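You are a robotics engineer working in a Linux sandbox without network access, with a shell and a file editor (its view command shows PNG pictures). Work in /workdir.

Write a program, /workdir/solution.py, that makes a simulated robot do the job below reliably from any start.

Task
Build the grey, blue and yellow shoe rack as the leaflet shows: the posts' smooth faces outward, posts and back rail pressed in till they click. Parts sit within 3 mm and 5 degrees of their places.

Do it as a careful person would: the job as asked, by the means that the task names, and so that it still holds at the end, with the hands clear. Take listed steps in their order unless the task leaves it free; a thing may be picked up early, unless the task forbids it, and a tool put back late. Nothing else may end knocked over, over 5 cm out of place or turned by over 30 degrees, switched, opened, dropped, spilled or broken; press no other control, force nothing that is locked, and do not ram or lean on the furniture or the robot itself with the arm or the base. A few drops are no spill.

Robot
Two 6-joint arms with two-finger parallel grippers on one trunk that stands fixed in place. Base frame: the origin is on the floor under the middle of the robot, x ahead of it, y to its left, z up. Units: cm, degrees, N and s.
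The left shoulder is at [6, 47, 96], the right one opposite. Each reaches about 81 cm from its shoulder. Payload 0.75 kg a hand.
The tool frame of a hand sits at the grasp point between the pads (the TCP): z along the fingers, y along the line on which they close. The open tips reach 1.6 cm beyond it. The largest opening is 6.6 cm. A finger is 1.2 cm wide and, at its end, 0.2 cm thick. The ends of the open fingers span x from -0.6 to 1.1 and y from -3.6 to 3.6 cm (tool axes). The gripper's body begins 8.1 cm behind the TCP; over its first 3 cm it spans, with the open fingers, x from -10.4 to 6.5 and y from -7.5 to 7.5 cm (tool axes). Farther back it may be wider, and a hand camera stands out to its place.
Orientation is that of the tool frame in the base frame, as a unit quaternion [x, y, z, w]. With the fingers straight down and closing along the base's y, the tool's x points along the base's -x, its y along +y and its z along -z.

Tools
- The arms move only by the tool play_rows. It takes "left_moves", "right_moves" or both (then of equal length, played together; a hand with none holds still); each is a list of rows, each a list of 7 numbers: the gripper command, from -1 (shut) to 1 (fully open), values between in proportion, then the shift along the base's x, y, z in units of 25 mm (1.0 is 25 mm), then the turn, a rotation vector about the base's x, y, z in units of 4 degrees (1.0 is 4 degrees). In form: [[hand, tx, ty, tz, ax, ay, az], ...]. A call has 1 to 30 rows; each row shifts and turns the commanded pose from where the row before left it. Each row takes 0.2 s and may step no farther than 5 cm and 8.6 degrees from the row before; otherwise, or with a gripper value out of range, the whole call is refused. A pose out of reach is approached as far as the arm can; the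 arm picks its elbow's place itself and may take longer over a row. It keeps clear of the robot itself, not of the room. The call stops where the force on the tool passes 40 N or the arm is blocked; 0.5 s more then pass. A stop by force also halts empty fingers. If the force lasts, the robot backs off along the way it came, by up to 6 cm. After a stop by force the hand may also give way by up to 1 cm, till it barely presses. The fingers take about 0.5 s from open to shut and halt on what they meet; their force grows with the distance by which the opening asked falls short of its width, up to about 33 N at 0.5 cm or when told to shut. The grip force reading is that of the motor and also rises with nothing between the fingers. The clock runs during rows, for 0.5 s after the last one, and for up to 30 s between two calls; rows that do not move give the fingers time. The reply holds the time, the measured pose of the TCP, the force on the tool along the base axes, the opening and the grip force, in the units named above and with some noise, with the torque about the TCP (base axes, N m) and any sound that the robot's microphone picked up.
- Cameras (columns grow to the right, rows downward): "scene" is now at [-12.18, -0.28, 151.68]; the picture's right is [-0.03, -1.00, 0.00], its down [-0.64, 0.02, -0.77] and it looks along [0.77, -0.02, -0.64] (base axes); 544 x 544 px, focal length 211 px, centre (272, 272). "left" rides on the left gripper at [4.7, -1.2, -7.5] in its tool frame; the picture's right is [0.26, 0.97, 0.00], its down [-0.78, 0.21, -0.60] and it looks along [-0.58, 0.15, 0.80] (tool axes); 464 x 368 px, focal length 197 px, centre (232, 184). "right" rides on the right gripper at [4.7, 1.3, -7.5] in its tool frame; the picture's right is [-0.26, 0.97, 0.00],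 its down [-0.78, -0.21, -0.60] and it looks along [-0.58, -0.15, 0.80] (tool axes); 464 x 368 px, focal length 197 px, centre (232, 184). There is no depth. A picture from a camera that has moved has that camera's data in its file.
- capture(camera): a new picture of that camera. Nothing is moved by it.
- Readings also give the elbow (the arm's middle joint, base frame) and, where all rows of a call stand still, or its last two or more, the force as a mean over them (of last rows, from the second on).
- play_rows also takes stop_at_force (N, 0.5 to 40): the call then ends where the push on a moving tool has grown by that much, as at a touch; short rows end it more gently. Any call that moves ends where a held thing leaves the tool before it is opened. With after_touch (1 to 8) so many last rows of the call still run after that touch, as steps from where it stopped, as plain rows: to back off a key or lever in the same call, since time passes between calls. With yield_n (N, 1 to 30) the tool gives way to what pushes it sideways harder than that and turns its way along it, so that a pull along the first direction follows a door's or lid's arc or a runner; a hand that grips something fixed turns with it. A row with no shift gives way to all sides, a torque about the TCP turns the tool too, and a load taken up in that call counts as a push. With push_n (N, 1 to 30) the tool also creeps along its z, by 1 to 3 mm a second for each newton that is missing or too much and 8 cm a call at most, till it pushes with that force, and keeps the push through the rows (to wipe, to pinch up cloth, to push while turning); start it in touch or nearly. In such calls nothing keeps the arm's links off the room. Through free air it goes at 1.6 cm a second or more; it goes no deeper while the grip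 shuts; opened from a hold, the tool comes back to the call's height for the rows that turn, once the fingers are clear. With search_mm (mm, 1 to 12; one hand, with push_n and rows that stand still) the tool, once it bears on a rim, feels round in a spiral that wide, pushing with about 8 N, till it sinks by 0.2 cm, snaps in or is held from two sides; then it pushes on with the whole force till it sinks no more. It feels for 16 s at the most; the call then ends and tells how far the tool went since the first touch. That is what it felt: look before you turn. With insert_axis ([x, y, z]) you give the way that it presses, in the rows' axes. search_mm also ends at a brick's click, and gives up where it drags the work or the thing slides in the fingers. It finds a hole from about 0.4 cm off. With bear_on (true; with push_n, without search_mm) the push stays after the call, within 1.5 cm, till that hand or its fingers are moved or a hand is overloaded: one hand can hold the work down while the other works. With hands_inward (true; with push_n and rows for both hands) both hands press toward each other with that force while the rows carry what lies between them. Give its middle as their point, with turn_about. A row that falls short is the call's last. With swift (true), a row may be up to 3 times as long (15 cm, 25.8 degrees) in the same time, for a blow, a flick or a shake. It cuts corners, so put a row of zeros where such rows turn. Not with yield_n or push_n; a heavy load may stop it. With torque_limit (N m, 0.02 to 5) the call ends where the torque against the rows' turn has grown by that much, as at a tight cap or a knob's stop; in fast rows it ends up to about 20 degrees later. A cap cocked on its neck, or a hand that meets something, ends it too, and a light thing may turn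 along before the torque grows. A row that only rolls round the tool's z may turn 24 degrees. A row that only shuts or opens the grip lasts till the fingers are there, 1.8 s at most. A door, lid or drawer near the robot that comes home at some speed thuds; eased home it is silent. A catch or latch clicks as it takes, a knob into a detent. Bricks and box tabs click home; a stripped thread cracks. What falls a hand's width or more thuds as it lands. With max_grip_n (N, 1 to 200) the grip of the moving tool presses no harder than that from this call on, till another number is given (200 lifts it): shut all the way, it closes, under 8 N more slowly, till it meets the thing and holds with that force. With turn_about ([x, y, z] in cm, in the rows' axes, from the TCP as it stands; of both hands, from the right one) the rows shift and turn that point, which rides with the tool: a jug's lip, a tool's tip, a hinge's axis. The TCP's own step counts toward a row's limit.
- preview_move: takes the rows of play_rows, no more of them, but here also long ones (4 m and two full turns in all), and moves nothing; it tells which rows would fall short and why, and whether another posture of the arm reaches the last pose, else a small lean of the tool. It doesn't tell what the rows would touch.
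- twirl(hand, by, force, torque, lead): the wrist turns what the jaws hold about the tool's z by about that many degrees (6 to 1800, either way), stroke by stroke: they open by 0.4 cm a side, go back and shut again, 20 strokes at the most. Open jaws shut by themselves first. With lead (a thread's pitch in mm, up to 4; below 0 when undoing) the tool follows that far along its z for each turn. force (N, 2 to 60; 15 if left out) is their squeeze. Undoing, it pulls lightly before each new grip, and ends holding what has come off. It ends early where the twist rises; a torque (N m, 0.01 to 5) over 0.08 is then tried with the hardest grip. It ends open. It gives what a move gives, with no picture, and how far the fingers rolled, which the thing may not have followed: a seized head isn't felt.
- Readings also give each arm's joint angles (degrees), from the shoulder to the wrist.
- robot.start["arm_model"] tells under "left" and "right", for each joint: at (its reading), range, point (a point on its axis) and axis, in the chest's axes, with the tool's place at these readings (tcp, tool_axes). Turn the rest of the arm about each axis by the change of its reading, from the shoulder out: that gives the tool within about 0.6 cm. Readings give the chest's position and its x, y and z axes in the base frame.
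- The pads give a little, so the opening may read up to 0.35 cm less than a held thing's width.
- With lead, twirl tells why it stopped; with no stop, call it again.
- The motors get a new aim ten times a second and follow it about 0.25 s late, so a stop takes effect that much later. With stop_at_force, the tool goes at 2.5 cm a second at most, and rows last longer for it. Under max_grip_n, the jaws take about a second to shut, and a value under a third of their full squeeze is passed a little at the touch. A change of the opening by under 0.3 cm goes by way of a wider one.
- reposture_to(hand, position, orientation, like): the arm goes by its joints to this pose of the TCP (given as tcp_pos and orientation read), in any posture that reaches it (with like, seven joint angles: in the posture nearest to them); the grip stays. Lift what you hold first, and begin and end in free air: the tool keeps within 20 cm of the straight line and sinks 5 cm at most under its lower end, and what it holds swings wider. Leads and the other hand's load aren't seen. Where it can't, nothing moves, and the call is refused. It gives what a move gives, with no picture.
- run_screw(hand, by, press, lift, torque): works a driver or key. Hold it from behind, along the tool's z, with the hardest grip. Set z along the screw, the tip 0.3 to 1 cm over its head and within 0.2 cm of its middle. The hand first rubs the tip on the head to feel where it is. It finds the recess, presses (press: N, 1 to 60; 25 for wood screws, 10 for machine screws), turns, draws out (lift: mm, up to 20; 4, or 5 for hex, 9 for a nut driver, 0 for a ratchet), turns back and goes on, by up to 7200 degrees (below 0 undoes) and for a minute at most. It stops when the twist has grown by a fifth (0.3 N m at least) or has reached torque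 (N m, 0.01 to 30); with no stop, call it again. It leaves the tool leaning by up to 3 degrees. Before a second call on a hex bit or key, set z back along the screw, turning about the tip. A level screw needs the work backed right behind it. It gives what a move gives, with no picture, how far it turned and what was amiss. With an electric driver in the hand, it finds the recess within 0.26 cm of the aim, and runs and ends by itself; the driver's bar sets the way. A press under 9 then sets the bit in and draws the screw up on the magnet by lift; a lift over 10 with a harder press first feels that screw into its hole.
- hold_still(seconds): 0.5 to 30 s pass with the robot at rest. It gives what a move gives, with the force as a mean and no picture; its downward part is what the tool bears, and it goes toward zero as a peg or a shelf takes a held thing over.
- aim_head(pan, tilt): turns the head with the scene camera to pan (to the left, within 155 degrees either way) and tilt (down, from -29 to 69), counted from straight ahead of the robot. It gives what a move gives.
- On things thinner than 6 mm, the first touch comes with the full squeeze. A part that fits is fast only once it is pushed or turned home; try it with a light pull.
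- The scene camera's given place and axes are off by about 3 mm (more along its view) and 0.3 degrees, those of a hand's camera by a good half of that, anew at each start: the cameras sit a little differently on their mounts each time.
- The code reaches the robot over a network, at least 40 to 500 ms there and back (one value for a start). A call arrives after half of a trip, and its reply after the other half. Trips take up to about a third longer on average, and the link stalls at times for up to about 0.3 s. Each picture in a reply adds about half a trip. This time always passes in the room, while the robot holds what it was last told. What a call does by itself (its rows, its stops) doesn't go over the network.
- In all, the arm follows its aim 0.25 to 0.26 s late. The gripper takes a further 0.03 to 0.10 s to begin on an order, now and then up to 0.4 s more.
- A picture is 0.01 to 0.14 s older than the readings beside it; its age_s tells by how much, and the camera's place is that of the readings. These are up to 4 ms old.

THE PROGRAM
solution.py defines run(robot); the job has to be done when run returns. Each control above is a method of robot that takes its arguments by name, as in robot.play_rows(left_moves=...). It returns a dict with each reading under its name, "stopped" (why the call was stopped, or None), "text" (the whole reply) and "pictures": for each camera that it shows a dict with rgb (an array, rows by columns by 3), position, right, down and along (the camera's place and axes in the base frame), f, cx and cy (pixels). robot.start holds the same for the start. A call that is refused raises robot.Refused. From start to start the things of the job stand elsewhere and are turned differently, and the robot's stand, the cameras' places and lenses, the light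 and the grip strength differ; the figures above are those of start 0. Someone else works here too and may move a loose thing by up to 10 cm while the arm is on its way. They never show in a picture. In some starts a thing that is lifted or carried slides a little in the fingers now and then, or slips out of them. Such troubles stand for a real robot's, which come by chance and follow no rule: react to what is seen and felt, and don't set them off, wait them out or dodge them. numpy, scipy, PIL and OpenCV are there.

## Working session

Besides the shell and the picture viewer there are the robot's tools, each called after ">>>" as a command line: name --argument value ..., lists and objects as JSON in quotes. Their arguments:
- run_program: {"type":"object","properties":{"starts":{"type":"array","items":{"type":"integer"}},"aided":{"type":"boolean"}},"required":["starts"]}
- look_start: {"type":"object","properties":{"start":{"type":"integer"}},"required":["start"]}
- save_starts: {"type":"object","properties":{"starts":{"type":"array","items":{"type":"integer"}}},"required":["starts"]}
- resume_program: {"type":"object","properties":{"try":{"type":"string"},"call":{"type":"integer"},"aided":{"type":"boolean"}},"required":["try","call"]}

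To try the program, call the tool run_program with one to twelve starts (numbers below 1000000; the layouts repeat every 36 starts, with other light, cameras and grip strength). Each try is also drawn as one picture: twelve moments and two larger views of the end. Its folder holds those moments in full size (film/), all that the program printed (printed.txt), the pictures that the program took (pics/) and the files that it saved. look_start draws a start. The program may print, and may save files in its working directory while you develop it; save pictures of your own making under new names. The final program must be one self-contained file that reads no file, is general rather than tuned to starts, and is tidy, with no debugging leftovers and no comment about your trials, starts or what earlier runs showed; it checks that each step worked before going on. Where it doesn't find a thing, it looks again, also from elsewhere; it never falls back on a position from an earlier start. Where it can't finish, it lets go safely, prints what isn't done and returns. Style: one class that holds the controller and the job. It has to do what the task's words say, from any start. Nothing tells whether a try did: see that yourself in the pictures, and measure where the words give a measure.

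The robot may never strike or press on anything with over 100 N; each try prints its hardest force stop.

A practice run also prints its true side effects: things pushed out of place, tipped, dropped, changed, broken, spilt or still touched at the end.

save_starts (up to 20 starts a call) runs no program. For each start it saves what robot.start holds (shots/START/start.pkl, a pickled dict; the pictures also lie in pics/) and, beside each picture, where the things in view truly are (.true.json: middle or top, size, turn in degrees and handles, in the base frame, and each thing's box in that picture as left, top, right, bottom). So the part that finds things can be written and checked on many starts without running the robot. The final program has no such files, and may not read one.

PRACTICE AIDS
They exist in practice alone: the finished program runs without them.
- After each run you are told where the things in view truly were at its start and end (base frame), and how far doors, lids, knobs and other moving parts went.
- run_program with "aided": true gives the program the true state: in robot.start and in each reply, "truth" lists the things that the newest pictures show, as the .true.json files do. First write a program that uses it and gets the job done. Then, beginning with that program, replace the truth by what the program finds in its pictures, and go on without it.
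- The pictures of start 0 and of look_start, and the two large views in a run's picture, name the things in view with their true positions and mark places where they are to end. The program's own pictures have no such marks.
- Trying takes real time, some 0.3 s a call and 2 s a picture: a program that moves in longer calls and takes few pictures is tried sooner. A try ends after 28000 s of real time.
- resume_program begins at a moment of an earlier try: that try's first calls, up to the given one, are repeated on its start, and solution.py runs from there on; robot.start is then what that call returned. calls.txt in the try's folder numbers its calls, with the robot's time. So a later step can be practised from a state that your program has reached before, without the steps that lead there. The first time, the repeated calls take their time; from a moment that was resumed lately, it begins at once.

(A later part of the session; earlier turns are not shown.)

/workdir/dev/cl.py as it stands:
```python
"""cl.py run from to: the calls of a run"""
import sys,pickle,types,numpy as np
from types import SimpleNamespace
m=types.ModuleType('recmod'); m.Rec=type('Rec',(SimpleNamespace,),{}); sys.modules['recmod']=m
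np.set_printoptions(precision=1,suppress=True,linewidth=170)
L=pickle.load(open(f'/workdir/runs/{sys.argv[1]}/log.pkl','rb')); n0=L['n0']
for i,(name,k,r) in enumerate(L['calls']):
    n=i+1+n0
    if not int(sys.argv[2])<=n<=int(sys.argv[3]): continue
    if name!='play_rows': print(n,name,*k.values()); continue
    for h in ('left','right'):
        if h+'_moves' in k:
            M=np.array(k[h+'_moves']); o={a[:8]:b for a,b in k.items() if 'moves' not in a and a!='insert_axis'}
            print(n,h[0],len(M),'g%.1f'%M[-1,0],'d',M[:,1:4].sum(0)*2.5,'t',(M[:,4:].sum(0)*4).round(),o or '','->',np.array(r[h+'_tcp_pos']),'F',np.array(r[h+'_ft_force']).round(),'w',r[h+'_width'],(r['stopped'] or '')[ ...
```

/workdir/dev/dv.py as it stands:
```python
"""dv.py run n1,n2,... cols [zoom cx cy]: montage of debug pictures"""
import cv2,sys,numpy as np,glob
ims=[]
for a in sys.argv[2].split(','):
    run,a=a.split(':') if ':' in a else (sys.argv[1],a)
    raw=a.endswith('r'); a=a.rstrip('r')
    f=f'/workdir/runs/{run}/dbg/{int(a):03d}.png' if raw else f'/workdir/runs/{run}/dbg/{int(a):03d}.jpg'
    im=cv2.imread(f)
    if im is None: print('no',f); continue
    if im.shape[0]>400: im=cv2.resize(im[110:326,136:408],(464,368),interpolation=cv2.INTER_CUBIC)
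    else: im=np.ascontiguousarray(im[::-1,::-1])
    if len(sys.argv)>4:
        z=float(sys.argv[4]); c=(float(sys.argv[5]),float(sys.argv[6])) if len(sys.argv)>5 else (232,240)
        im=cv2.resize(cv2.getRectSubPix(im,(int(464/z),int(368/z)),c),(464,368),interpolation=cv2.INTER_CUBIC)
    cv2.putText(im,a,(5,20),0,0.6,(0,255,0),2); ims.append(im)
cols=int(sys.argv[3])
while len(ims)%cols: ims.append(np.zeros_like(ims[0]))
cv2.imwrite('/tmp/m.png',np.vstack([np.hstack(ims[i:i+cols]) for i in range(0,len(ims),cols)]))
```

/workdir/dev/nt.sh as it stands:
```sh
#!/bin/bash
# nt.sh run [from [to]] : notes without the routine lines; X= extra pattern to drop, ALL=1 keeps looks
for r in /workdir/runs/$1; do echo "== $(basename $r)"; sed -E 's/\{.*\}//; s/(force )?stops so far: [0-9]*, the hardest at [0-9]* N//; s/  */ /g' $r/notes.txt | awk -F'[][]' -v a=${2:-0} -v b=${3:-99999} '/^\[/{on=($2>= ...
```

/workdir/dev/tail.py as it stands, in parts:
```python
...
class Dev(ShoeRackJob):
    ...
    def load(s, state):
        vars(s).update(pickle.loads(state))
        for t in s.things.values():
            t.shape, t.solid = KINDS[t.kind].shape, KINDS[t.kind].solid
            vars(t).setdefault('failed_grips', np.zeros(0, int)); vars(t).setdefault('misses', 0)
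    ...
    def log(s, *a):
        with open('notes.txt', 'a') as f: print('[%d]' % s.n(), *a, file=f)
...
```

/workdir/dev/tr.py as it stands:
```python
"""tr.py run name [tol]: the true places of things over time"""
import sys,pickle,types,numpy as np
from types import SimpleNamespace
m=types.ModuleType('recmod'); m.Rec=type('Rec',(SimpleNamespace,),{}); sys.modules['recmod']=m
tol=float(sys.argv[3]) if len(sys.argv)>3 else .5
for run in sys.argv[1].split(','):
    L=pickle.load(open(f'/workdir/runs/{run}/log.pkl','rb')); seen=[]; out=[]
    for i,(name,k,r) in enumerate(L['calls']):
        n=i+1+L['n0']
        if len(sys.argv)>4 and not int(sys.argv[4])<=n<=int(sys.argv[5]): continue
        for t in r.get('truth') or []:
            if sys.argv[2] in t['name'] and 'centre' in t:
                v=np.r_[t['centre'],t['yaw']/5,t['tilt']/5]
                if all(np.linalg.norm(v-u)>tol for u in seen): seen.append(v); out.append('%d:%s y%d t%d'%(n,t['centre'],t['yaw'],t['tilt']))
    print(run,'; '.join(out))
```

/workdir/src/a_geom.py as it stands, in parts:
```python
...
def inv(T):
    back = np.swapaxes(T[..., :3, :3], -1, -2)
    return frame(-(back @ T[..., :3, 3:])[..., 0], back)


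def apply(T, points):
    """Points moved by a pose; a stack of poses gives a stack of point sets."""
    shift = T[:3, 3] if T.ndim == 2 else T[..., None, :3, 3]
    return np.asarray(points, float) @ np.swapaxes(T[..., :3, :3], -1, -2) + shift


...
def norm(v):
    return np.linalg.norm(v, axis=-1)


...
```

View /tmp/m.png

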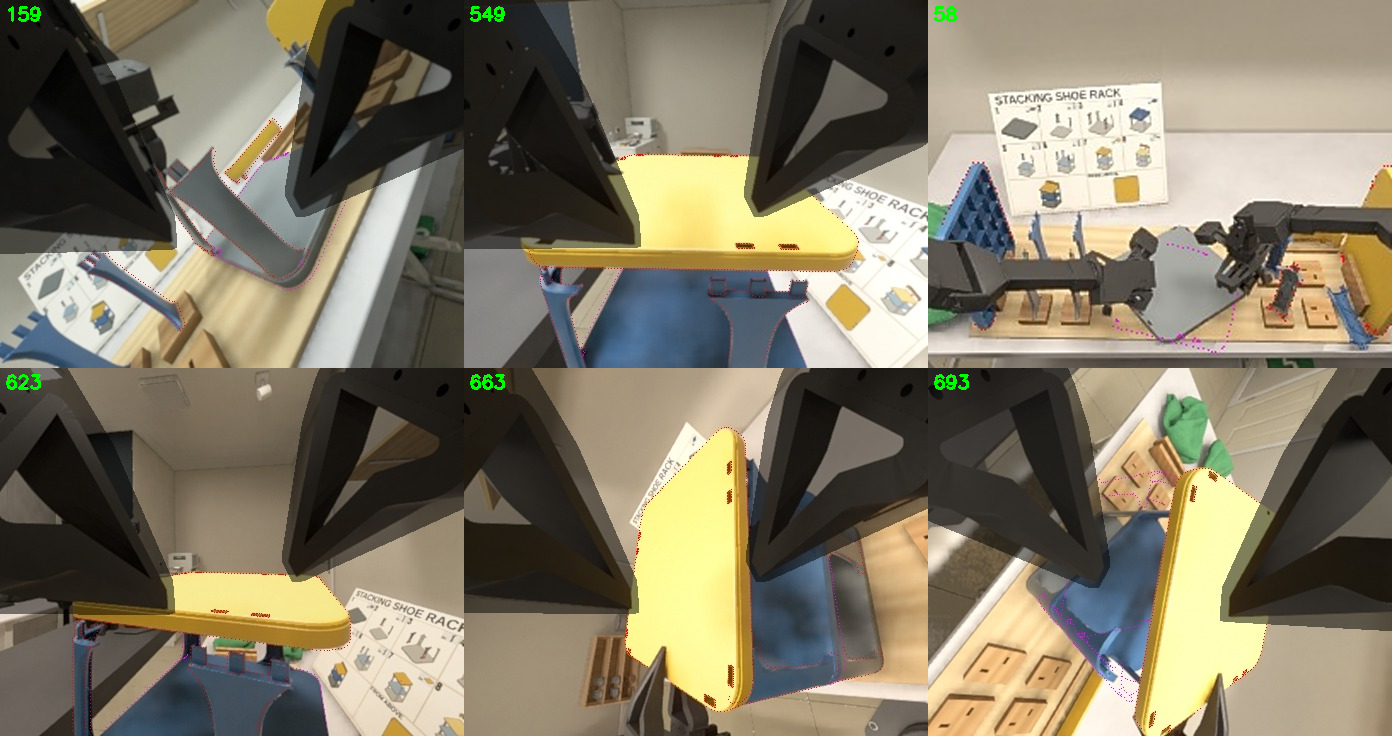

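```bash
cd /workdir && for r in runs/030_*; do echo $(basename $r) $(grep TRUTH $r/notes.txt | python3 -c "
import sys,re,numpy as np
seen=set()
for l in sys.stdin:
    m=re.match(r'\[(\d+)\] TRUTH (.*) (known|lost) (\w+) off \[(.*)\]',l); v=np.array(m[5].split(),float)
    if np.linalg.norm(v)>1.5 and m[2] not in seen: seen.add(m[2]); print(m[1],m[2],m[4],v.round(1).tolist(),end='; ')
") | cut -c1-420; done; python3 dev/tr.py 030_start5 "blue side" 0.8 676 930; python3 dev/cl.py 030_start5 677 688 | cut -c1-150; X="width|MARK" W=130 dev/nt.sh 030_start5 760 930 | head -24
```

```text
030_start0
030_start1 145 grey corner post 1 None [1.6, -0.2, 0.0];
030_start11
030_start12 535 blue side post 1 right [-0.0, -0.2, -1.5]; 1242 grey shelf None [3.2, 4.3, -0.0]; 1242 grey corner post 2 None [3.7, 4.0, 0.0]; 1242 grey side post 1 None [2.5, 4.4, 0.1]; 1242 grey side post 2 None [3.5, 4.7, 0.1]; 1242 blue shelf None [3.1, 4.4, -0.0]; 1242 blue corner post 2 None [3.7, 3.9, 0.0]; 1242 blue corner post 1 None [2.8, 3.8, -0.0]; 1242 blue side post 2 None [2.4, 4.5, 0.0];
030_start14
030_start19 125 blue corner post 2 None [-0.3, -0.4, 2.2]; 130 blue corner post 1 None [-15.1, 25.5, -82.8];
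030_start2 58 grey shelf None [3.5, 0.4, -0.0]; 631 blue shelf None [1.9, -2.3, -0.1]; 631 blue corner post 2 None [4.5, -0.2, -0.0]; 631 blue side post 1 None [4.4, -3.8, -0.0]; 631 blue side post 2 None [-1.1, -3.3, 0.0]; 687 grey corner post 1 None [-3.2, 1.6, 0.0]; 687 grey corner post 2 None [11.0, 3.5, 0.0]; 687 grey side post 2 None [-2.9, -9.7, 0.0]; 687 blue corner post 1 None [-3.2, 1.7, 0.0]; 705 grey side
030_start21
030_start4 41 blue corner post 2 None [1.5, -0.6, 1.1]; 86 grey shelf None [-6.1, -0.7, -0.0];
030_start5 808 blue side post 1 None [-5.7, 3.1, 0.2];
030_start7 166 grey corner post 2 None [2.0, -0.6, 0.0];
030_start9 153 grey corner post 2 None [1.0, 1.4, 0.1]; 174 blue corner post 1 None [1.7, 6.1, 0.0]; 174 yellow rail None [1.2, 6.6, -0.3]; 208 grey shelf None [3.5, 5.2, -0.0]; 208 grey corner post 1 None [3.3, 5.4, 0.0]; 226 grey side post 1 None [-1.2, -3.2, -0.1]; 241 grey side post 2 None [-1.0, -1.3, 3.3];
030_start5 676:[46.2, -9.4, 114.0] y28 t85; 676:[47.5, 13.1, 97.9] y101 t0; 687:[21.8, -16.0, 79.7] y-164 t136; 778:[21.8, -14.0, 79.7] y-157 t136; 791:[21.6, -12.8, 79.8] y-149 t137; 792:[21.8, -12.8, 79.8] y-153 t136; 836:[21.3, -12.7, 79.9] y-85 t152; 854:[21.7, -12.4, 79.7] y-88 t147; 862:[22.1, -11.9, 79.4] y-120 t133; 886:[21.9, -11.5, 79.4] y-101 t136; 887:[22.0, -11.7, 82.5] y-88 t139; 889:[41.0, 2.3, 104.4] y16 t86; 904:[50.2, 5.1, 110.0] y-13 t67; 915:[51.7, -1.1, 104.0] y-5 t94; 926:[52.0, -1.2, 94.5] y-4 t88; 927:[51.7, -1.1, 91.7] y-29 t90
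677 capture right
678 r 4 g-0.1 d [-0.2  0.7  2.4] t [ 1. -2. -2.]  -> [ 48.1 -14.3 113.5] F [-0. -1. -4.] w 3.0  
679 r 3 g-0.1 d [-0.4 -0.   0.2] t [-0. -1.  1.]  -> [ 47.9 -14.3 113.8] F [ 1. -0. -4.] w 3.0  
680 r 5 g-0.1 d [-0.3  4.1 -0.8] t [-0.  1. -1.] {'stop_at_': 15} -> [ 47.  -10.3 113.9] F [-9. -3.  0.] w 3.0  
681 r 3 g-0.1 d [ 0.4 -0.6  0. ] t [ 0.  0. -0.]  -> [ 47.  -10.3 114.1] F [-1. -0.  1.] w 3.0  
682 r 3 g-0.1 d [ 0.  -0.1 -0.3] t [-1. -0.  0.]  -> [ 47.  -10.5 114. ] F [-7. -1.  0.] w 3.0  
683 r 2 g-1.0 d [0. 0. 0.] t [0. 0. 0.]  -> [ 47.1 -10.5 114.1] F [-3. -0.  3.] w 0.64  
684 l 2 g-0.1 d [0. 0. 0.] t [0. 0. 0.]  -> [ 42.7  -7.5 113.4] F [ 0. -1.  0.] w 2.94  
685 l 6 g-0.1 d [ 0.   4.5 -0.1] t [ 1.  0. -0.]  -> [ 42.1  -3.4 113.7] F [ 8. -8.  1.] w 2.94  
686 l 22 g-0.1 d [-15.9  43.3   1.8] t [ 84. -29.  17.]  -> [ 26.2  40.2 117.5] F [ 4. -2.  6.] w 2.94  
687 r 29 g-1.0 d [  3.9   0.9 -11.1] t [-77. -66. -25.]  -> [ 43.3  -3.5 118.3] F [ 2.  4. -0.] w 0.0 stopped in row 23 (right hand): the held thing l
688 r 16 g-1.0 d [-17.9 -37.   -1.3] t [  4.  58. -29.]  -> [ 25.4 -40.9 119.3] F [3. 2. 4.] w 0.0  
== 030_start5
[760] TROUBLE the blue side post 1 is not to be found
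[763] nothing blue side post 1
[770] found blue side post 1 [-21.71 -18.75 2.24] 0.80/0.92/0.8 0.50/0.62/0.5 0.62/0.50/0.7
[774] take right blue side post 1 [-1.5 0. 6.8] [ 1. 0. -0.] 3.8 at [ 24. -16. 80.] [-0.6 0.4 -0.7]
[780] TROUBLE the right hand has missed the blue side post 1
[788] take right blue side post 1 [-1.6 0. 6. ] [0.9 0. 0.4] 3.8 at [ 23. -14. 80.] [-0.5 0.2 -0.8]
[793] TROUBLE the right hand has missed the blue side post 1
[800] drag right blue side post 1 [ 6.93 -4. 0. ] [-0.28 0.66 -0.7 ]
[808] TRUTH blue side post 1 known None off [-5.7 3.1 0.2] tilt 137
[808] dragged [ 5.48 -3.34 -0.08] [-0.62 -1.6 0.42]
[812] take right blue side post 1 [-0.4 0. 4. ] [0.8 0. 0.6] 3.8 at [ 26. -17. 82.] [-0.2 0.1 -1. ]
[819] TROUBLE the right hand has missed the blue side post 1
[827] TRUTH blue side post 1 known None off [-1.3 0.2 -0. ] tilt 136
[831] take right blue side post 1 [-0.4 0. 6.8] [0.8 0. 0.6] 3.8 at [ 24. -12. 79.] [-0.3 0.2 -0.9]
[838] TROUBLE the right hand has missed the blue side post 1
[846] drag right blue side post 1 [4. 0. 0.] [ 0.08 -0.07 -0.99]
[856] dragged [ 0.45 -0.55 -0.39] [ 3.35 -2.42 5.42]
[856] drag right blue side post 1 [ 3.46 -2. 0. ] [-0.01 0.1 -0.99]
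[864] TRUTH blue side post 1 known None off [-2.7 2.3 -0.5] tilt 133
[865] dragged [ 2.97 -1.68 -0.08] [ 0.21 0.1 -0.06]
[868] TRUTH blue side post 1 known None off [-2.1 0.4 -0.7] tilt 133
[868] take right blue side post 1 [-0.4 0. 2.8] [0. 0.8 0.6] 0.8 at [ 22. -14. 82.] [-0.2 0.4 -0.9]
[873] TROUBLE the right hand has missed the blue side post 1
```

```bash
cd /workdir && python3 dev/dv.py 030_start5 677,685,717,722,774,787 3;  X="width|MARK rec" W=130 dev/nt.sh 030_start11 400 470 | head
```

```text
no /workdir/runs/030_start5/dbg/685.jpg
no /workdir/runs/030_start5/dbg/717.jpg
no /workdir/runs/030_start5/dbg/787.jpg
== 030_start11
[400] MARK mount blue corner post 1
[405] take right blue corner post 1 [-0.4 0. 12.5] [ 0. 0.2 -1. ] 0.8 at [ 52. -11. 89.] [ 0.1 0.1 -1. ]
[417] take left blue corner post 1 [-0.6 -0.3 2.8] [-0. -0.9 -0.5] 1.3 at [ 43. 10. 103.] [ 0.4 -0.3 -0.9]
[425] MARK press blue corner post 1
[437] landed 0 [-0.07 -0.08 0. ]
[443] MARK mount blue side post 1
[449] take left blue side post 2 [-0.4 0. 11.8] [-0. -0.3 -1. ] 0.8 at [51. 41. 88.] [-0.3 0.1 -1. ]
[455] MARK press blue side post 2
[463] landed 0 [ 0.01 0.23 -0. ][ WARN:0@0.014] global loadsave.cpp:275 findDecoder imread_('/workdir/runs/030_start5/dbg/685.jpg'): can't open/read file: check file path/integrity
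[ WARN:0@0.015] global loadsave.cpp:275 findDecoder imread_('/workdir/runs/030_start5/dbg/717.jpg'): can't open/read file: check file path/integrity
[ WARN:0@0.020] global loadsave.cpp:275 findDecoder imread_('/workdir/runs/030_start5/dbg/787.jpg'): can't open/read file: check file path/integrity
```

View /tmp/m.png

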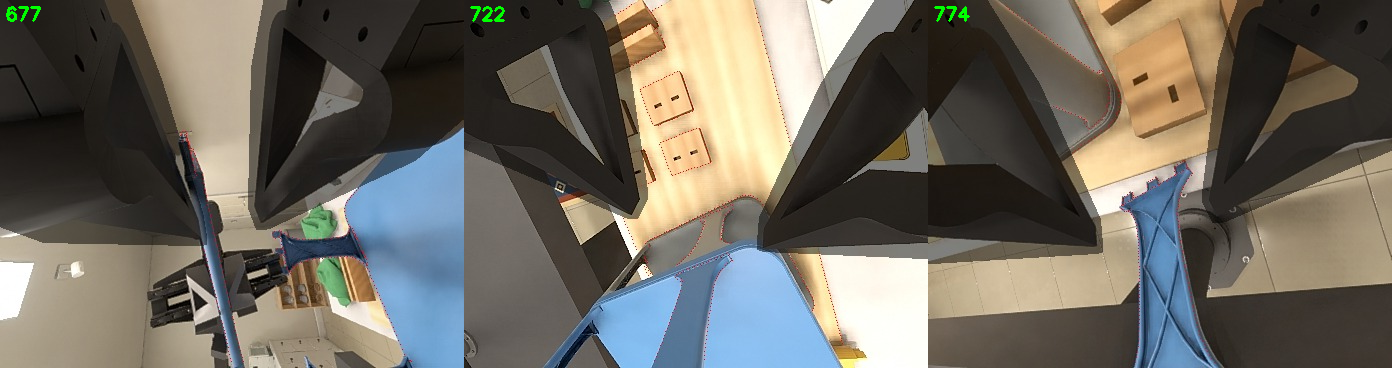

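```bash
cd /workdir && cat > dev/sl.py <<'E'
"""sl.py run-glob: jumps of held things in the tool frame, by the truth"""
import sys,pickle,types,numpy as np,glob
from types import SimpleNamespace
from scipy.spatial.transform import Rotation as R
m=types.ModuleType('recmod'); m.Rec=type('Rec',(SimpleNamespace,),{}); sys.modules['recmod']=m
for run in sorted(glob.glob('/workdir/runs/'+sys.argv[1])):
    L=pickle.load(open(run+'/log.pkl','rb')); st={'left':None,'right':None}; out=[]; held=0; moving=0; t0=0; grips=0
    for i,(name,k,r) in enumerate(L['calls']):
        n=i+1+L['n0']
        if name!='play_rows': continue
        dt=r['time_s']-t0; t0=r['time_s']
        for h in st:
            mv=k.get(h+'_moves')
            if mv and mv[-1][0]>-1: st[h]=None; continue
            tr=[t for t in r.get('truth') or [] if 'centre' in t and 'board' not in t['name']]
            p=np.array(r[h+'_tcp_pos']); Q=R.from_quat(r[h+'_orientation']).inv()
            if st[h] is None:
                if mv and r[h+'_width']>.25 and tr:
                    t=min(tr,key=lambda t:np.linalg.norm(t['centre']-p)-(9 if 'shelf' in t['name'] and abs(r[h+'_width']-1.68)<.1 else 0)); st[h]=[t['name'],Q.apply(t['centre']-p),n,0]; grips+=1
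                continue
            held+=dt; moving+=len(mv or [])*.2; st[h][3]+=dt
            if r[h+'_width']<.25: out.append('%d OUT %s after %.0fs'%(n,st[h][0],st[h][3])); st[h]=None; continue
            c=[Q.apply(t['centre']-p) for t in tr if t['name']==st[h][0]]
            if not c: continue
            v=min(c,key=lambda v:np.linalg.norm(v-st[h][1])); d=v-st[h][1]
            if np.linalg.norm(d)>4: continue
            if np.linalg.norm(d[[0,2]])>.6 and 'push_n' not in k: out.append('%d %s%s %s +%d'%(n,h[0],'m' if mv else '-',d.round(1).tolist(),n-st[h][2]))
            st[h][1]=v
    print(run.split('/')[-1],'grips',grips,'held %.0f moving %.0f:'%(held,moving),'; '.join(out)[:420])
E
python3 dev/sl.py '0[23][09]_*'
```

```text
020_start3 grips 10 held 326 moving 121: 106 lm [-0.7, -1.7, -0.3] +2; 119 rm [1.4, 0.7, 0.1] +4; 148 lm [1.8, -0.0, 0.9] +2; 172 lm [0.8, 0.7, -0.2] +4; 210 lm [-0.9, 2.3, 0.7] +2; 211 lm [-1.7, -2.6, -0.2] +3
020_start39 grips 10 held 324 moving 96: 82 lm [0.7, -0.7, 0.9] +2; 124 lm [1.5, -0.8, 0.8] +2; 147 lm [1.4, -0.4, 1.2] +4; 184 lm [-3.2, 2.1, -1.0] +2; 185 lm [-0.8, -1.0, 0.3] +3; 198 rm [-2.4, -0.3, 0.1] +4
029_start17 grips 28 held 1164 moving 370: 84 rm [0.6, 0.3, 0.2] +1; 113 rm [0.2, -0.6, 0.8] +3; 205 lm [-0.9, 0.2, 1.3] +1; 207 lm [-0.7, -0.0, -0.1] +3; 344 rm [1.0, 0.1, -0.9] +5; 345 rm [-1.5, -1.3, -0.1] +6; 357 rm [0.7, -0.2, -0.1] +18; 371 rm [0.7, 1.0, 1.2] +32; 411 rm [1.0, -0.9, 0.3] +72; 423 lm [1.1, -0.7, 0.7] +4; 466 rm [-2.8, 0.2, -0.4] +4; 467 rm [1.1, 0.2, 1.6] +5; 468 rm [-1.7, 0.9, -1.3] +6; 496 rm [-0.6, -0.9, -0.4] +3; 661 rm [0.7, -0.0, 0
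029_start20 grips 15 held 421 moving 120: 47 rm [-0.7, 0.1, -0.1] +3; 137 lm [-1.3, -0.9, 1.0] +3; 168 lm [0.5, 0.8, -0.6] +3; 179 lm [-0.1, -0.7, 0.6] +14; 191 lm [0.3, 0.6, -0.5] +26; 204 lm [-0.1, -0.3, -1.1] +39; 205 lm [1.9, 1.0, 0.3] +40; 217 lm [-1.2, 1.0, 1.5] +52; 218 lm [-1.0, -3.3, 0.4] +53; 230 lm [0.1, 1.7, -1.2] +65; 255 lm [-0.4, 0.3, -0.6] +90; 256 lm [1.7, 0.3, 0.0] +91; 267 lm [-0.7, 0.3, 0.9] +102; 268 lm [-1.7, -1.4, 0.5] +103; 280 lm [2.
029_start3 grips 22 held 741 moving 232: 123 lm [-0.8, 0.2, -0.4] +3; 156 lm [-1.1, 2.1, 0.9] +3; 157 lm [-1.8, -2.4, -0.5] +4; 172 rm [-1.2, -1.6, -0.2] +5; 174 rm [-0.7, -0.3, 0.4] +7; 252 rm [-0.3, 0.5, 0.5] +3; 280 lm [1.5, 1.3, 0.9] +3; 293 lm [-0.8, -0.1, -0.1] +16; 360 lm [-0.9, 1.0, 0.8] +3; 396 rm [-0.8, 0.4, 0.3] +29; 409 rm [0.6, 0.0, -0.3] +42; 419 rm [-0.7, 0.2, 0.3] +52; 432 rm [0.8, -0.2, -0.4] +65
029_start33 grips 14 held 629 moving 165: 122 rm [0.9, 0.3, 0.2] +1; 124 rm [0.9, 0.7, 0.1] +3; 153 rm [-0.2, -1.0, 1.4] +3; 259 lm [-0.9, -0.1, -0.3] +1; 261 lm [-1.0, -0.4, 0.4] +3; 280 lm [2.3, 0.1, -0.0] +22; 294 rm [3.5, -1.1, 0.3] +4; 295 rm [-1.8, 0.1, -0.1] +5; 318 r- [-1.4, 3.7, -0.4] +28; 321 rm [3.2, -1.5, 0.0] +31; 322 rm [-2.0, 0.1, 0.0] +32; 359 rm [0.3, 1.1, 0.5] +69
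030_start0 grips 24 held 992 moving 308: 143 rm [1.1, 0.2, 0.2] +1; 145 rm [-0.6, 0.4, 0.1] +3; 173 rm [1.0, -1.1, 0.8] +3; 174 rm [-2.1, 1.7, -0.0] +4; 246 lm [0.7, 0.1, -0.1] +3; 304 lm [-0.5, 0.3, -0.4] +3; 364 lm [-0.8, -0.2, -0.0] +4; 394 rm [0.4, -0.2, 0.8] +3; 438 lm [-0.4, 0.3, -0.5] +3; 450 rm [-1.1, -1.7, -0.1] +4; 504 rm [2.4, -1.1, -0.5] +4; 531 rm [-0.6, 1.0, -0.8] +5; 561 rm [-1.0, 1.4, 0.9] +3; 562 rm [-1.1, 0.1, 0.1] +4; 574 lm [-1.7, -0.9, 
030_start1 grips 26 held 1056 moving 331: 293 lm [0.6, 0.2, 0.1] +3; 362 rm [0.9, 0.4, 0.2] +1; 378 lm [0.9, 0.2, 0.6] +4; 537 lm [-0.8, -0.4, -0.6] +4; 579 lm [-0.6, -0.5, -0.0] +4; 580 lm [0.0, 0.4, 0.7] +5
030_start11 grips 18 held 621 moving 239: 55 lm [2.5, 0.5, 0.9] +3; 67 rm [-1.6, 0.4, 1.6] +3; 68 rm [0.2, 0.6, 0.7] +4; 133 rm [1.2, -1.0, 0.3] +3; 134 rm [-3.4, 1.4, -0.2] +4; 147 lm [2.9, -1.5, -0.4] +5; 174 rm [2.3, -0.0, 2.6] +1; 190 lm [0.2, 0.0, -0.9] +4; 220 lm [0.7, -0.9, -0.1] +3; 247 lm [1.7, -1.2, 0.8] +3; 260 rm [-1.4, 2.5, 0.0] +4; 272 lm [-1.3, -2.3, -0.3] +4; 284 rm [1.4, -1.7, 1.1] +4; 313 lm [0.4, 1.1, 1.1] +3; 314 lm [2.6, -0.9, -0.4] +4; 
030_start12 grips 23 held 2672 moving 956: 109 rm [0.9, 0.3, 0.1] +1; 203 lm [-0.9, -0.2, -0.4] +4; 259 lm [0.9, -0.2, 0.6] +3; 326 lm [1.7, -0.3, 0.7] +3; 339 rm [-0.6, 0.1, 0.5] +4; 341 rm [-0.8, 0.4, -0.0] +6; 434 lm [1.0, -0.9, -0.3] +4; 492 lm [1.2, 0.4, 0.2] +3; 532 rm [0.7, 0.1, 0.6] +4; 576 lm [0.8, 0.7, -0.4] +4; 577 lm [0.8, 0.3, -0.2] +5; 1237 lm [-1.1, -2.5, 1.5] +665; 1238 lm [1.3, 1.7, -0.6] +666; 1239 lm [-1.8, -1.2, 0.6] +667; 1250 rm [1.2, -0
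030_start14 grips 21 held 926 moving 293: 150 lm [0.6, -0.3, -0.3] +3; 177 lm [1.0, -0.3, 0.6] +3; 245 lm [1.3, 0.3, 0.6] +3; 329 lm [0.8, -0.2, 0.7] +4; 358 lm [-0.5, 0.4, -0.4] +3; 410 lm [-0.2, -0.4, -0.7] +4; 463 lm [-1.3, -0.1, -1.0] +4
030_start19 grips 13 held 491 moving 142: 140 lm [1.3, -0.1, 0.0] +4; 192 lm [0.3, 1.6, 0.8] +3; 246 lm [0.6, 1.5, 0.6] +4; 288 lm [-1.1, -1.5, 0.9] +3; 289 lm [-1.0, 0.3, -0.0] +4
030_start2 grips 25 held 2045 moving 763: 330 lm [-0.6, -0.3, -0.3] +3; 345 rm [0.4, -0.1, 0.5] +6; 425 lm [-0.6, -0.3, 0.5] +5; 477 lm [1.9, 0.2, 1.8] +4; 522 lm [0.5, -0.1, -0.4] +3; 605 lm [1.1, 0.4, 1.0] +4; 606 lm [-1.1, 0.5, 0.2] +5; 682 rm [0.9, 0.3, 0.1] +5; 683 rm [-0.3, 0.1, -0.6] +6; 700 rm [0.8, -0.9, 0.4] +23; 715 lm [-0.6, -0.1, 0.5] +4; 716 lm [0.6, -1.6, 0.6] +5; 717 lm [-1.5, 1.4, -0.2] +6; 1114 lm [2.2, -0.5, -0.3] +403
030_start21 grips 22 held 2239 moving 886: 106 rm [-0.7, 0.5, -0.2] +3; 134 rm [-0.3, 0.3, 0.6] +3; 238 rm [1.2, -1.1, -0.1] +4; 263 rm [0.3, 0.4, -0.7] +4; 290 lm [-1.0, -0.7, 0.5] +3; 291 lm [-0.7, 0.2, -0.1] +4; 302 rm [-3.1, 0.3, -0.3] +5; 327 rm [0.6, 0.1, 0.1] +1; 329 rm [-0.7, 0.4, 0.0] +3; 355 rm [0.2, 0.5, 0.7] +3; 356 rm [-1.2, -0.0, 0.2] +4; 396 lm [0.4, 0.3, 0.7] +3; 483 rm [-1.3, 1.4, 0.7] +3; 496 lm [1.9, 0.4, 0.6] +5; 1152 lm [-1.7, -0.3, -0.3]
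030_start4 grips 28 held 1102 moving 326: 64 lm [-0.9, 0.3, -0.0] +3; 169 rm [0.9, 0.2, 0.2] +1; 171 rm [0.8, -0.2, -0.1] +3; 227 lm [0.5, -0.8, 0.7] +5; 318 rm [0.7, 0.7, 0.1] +4; 345 lm [0.8, 0.9, 0.3] +3; 358 rm [-0.6, -0.1, -0.2] +4; 359 rm [1.0, 1.0, 0.3] +5; 432 lm [-1.3, -0.6, -0.6] +4; 486 lm [-0.2, -1.5, -1.0] +4; 516 lm [-0.9, 0.8, 0.8] +3; 520 lm [-0.8, 0.2, -0.2] +7; 542 lm [1.7, -0.5, 1.2] +4; 593 lm [-0.8, -1.4, -0.7] +4; 594 lm [-0.5, -0.1, -0
030_start5 grips 27 held 1128 moving 363: 251 lm [-1.0, 1.2, -0.3] +4; 360 lm [-1.5, 1.4, -0.3] +4; 371 rm [0.5, 0.4, 0.6] +4; 405 lm [-0.5, -0.6, -0.5] +3; 432 lm [1.8, 1.8, 0.7] +4; 449 lm [-3.4, -1.5, -0.9] +21; 476 lm [2.1, 1.5, 0.6] +5; 601 lm [0.6, 0.1, 0.8] +3; 628 lm [0.8, -0.1, 0.1] +1; 630 lm [0.6, -0.7, -0.5] +3; 687 OUT blue side post after 14s
030_start7 grips 23 held 934 moving 292: 138 rm [-0.2, -0.2, -0.6] +3; 293 rm [1.6, -1.0, 0.1] +5; 405 rm [-0.7, -0.1, -0.3] +4; 418 lm [0.7, -0.2, 0.2] +4; 445 lm [-0.5, 0.3, -0.3] +3; 469 lm [-0.6, 0.5, -0.3] +4; 532 rm [-0.6, 0.5, -0.4] +3; 573 rm [0.8, -1.0, 0.7] +3
030_start9 grips 7 held 278 moving 110: 131 rm [0.7, 0.2, 0.0] +3; 189 rm [0.6, 0.2, -0.3] +3; 203 lm [-0.8, 1.4, -0.1] +4; 242 lm [-0.1, -1.6, -1.2] +3
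```

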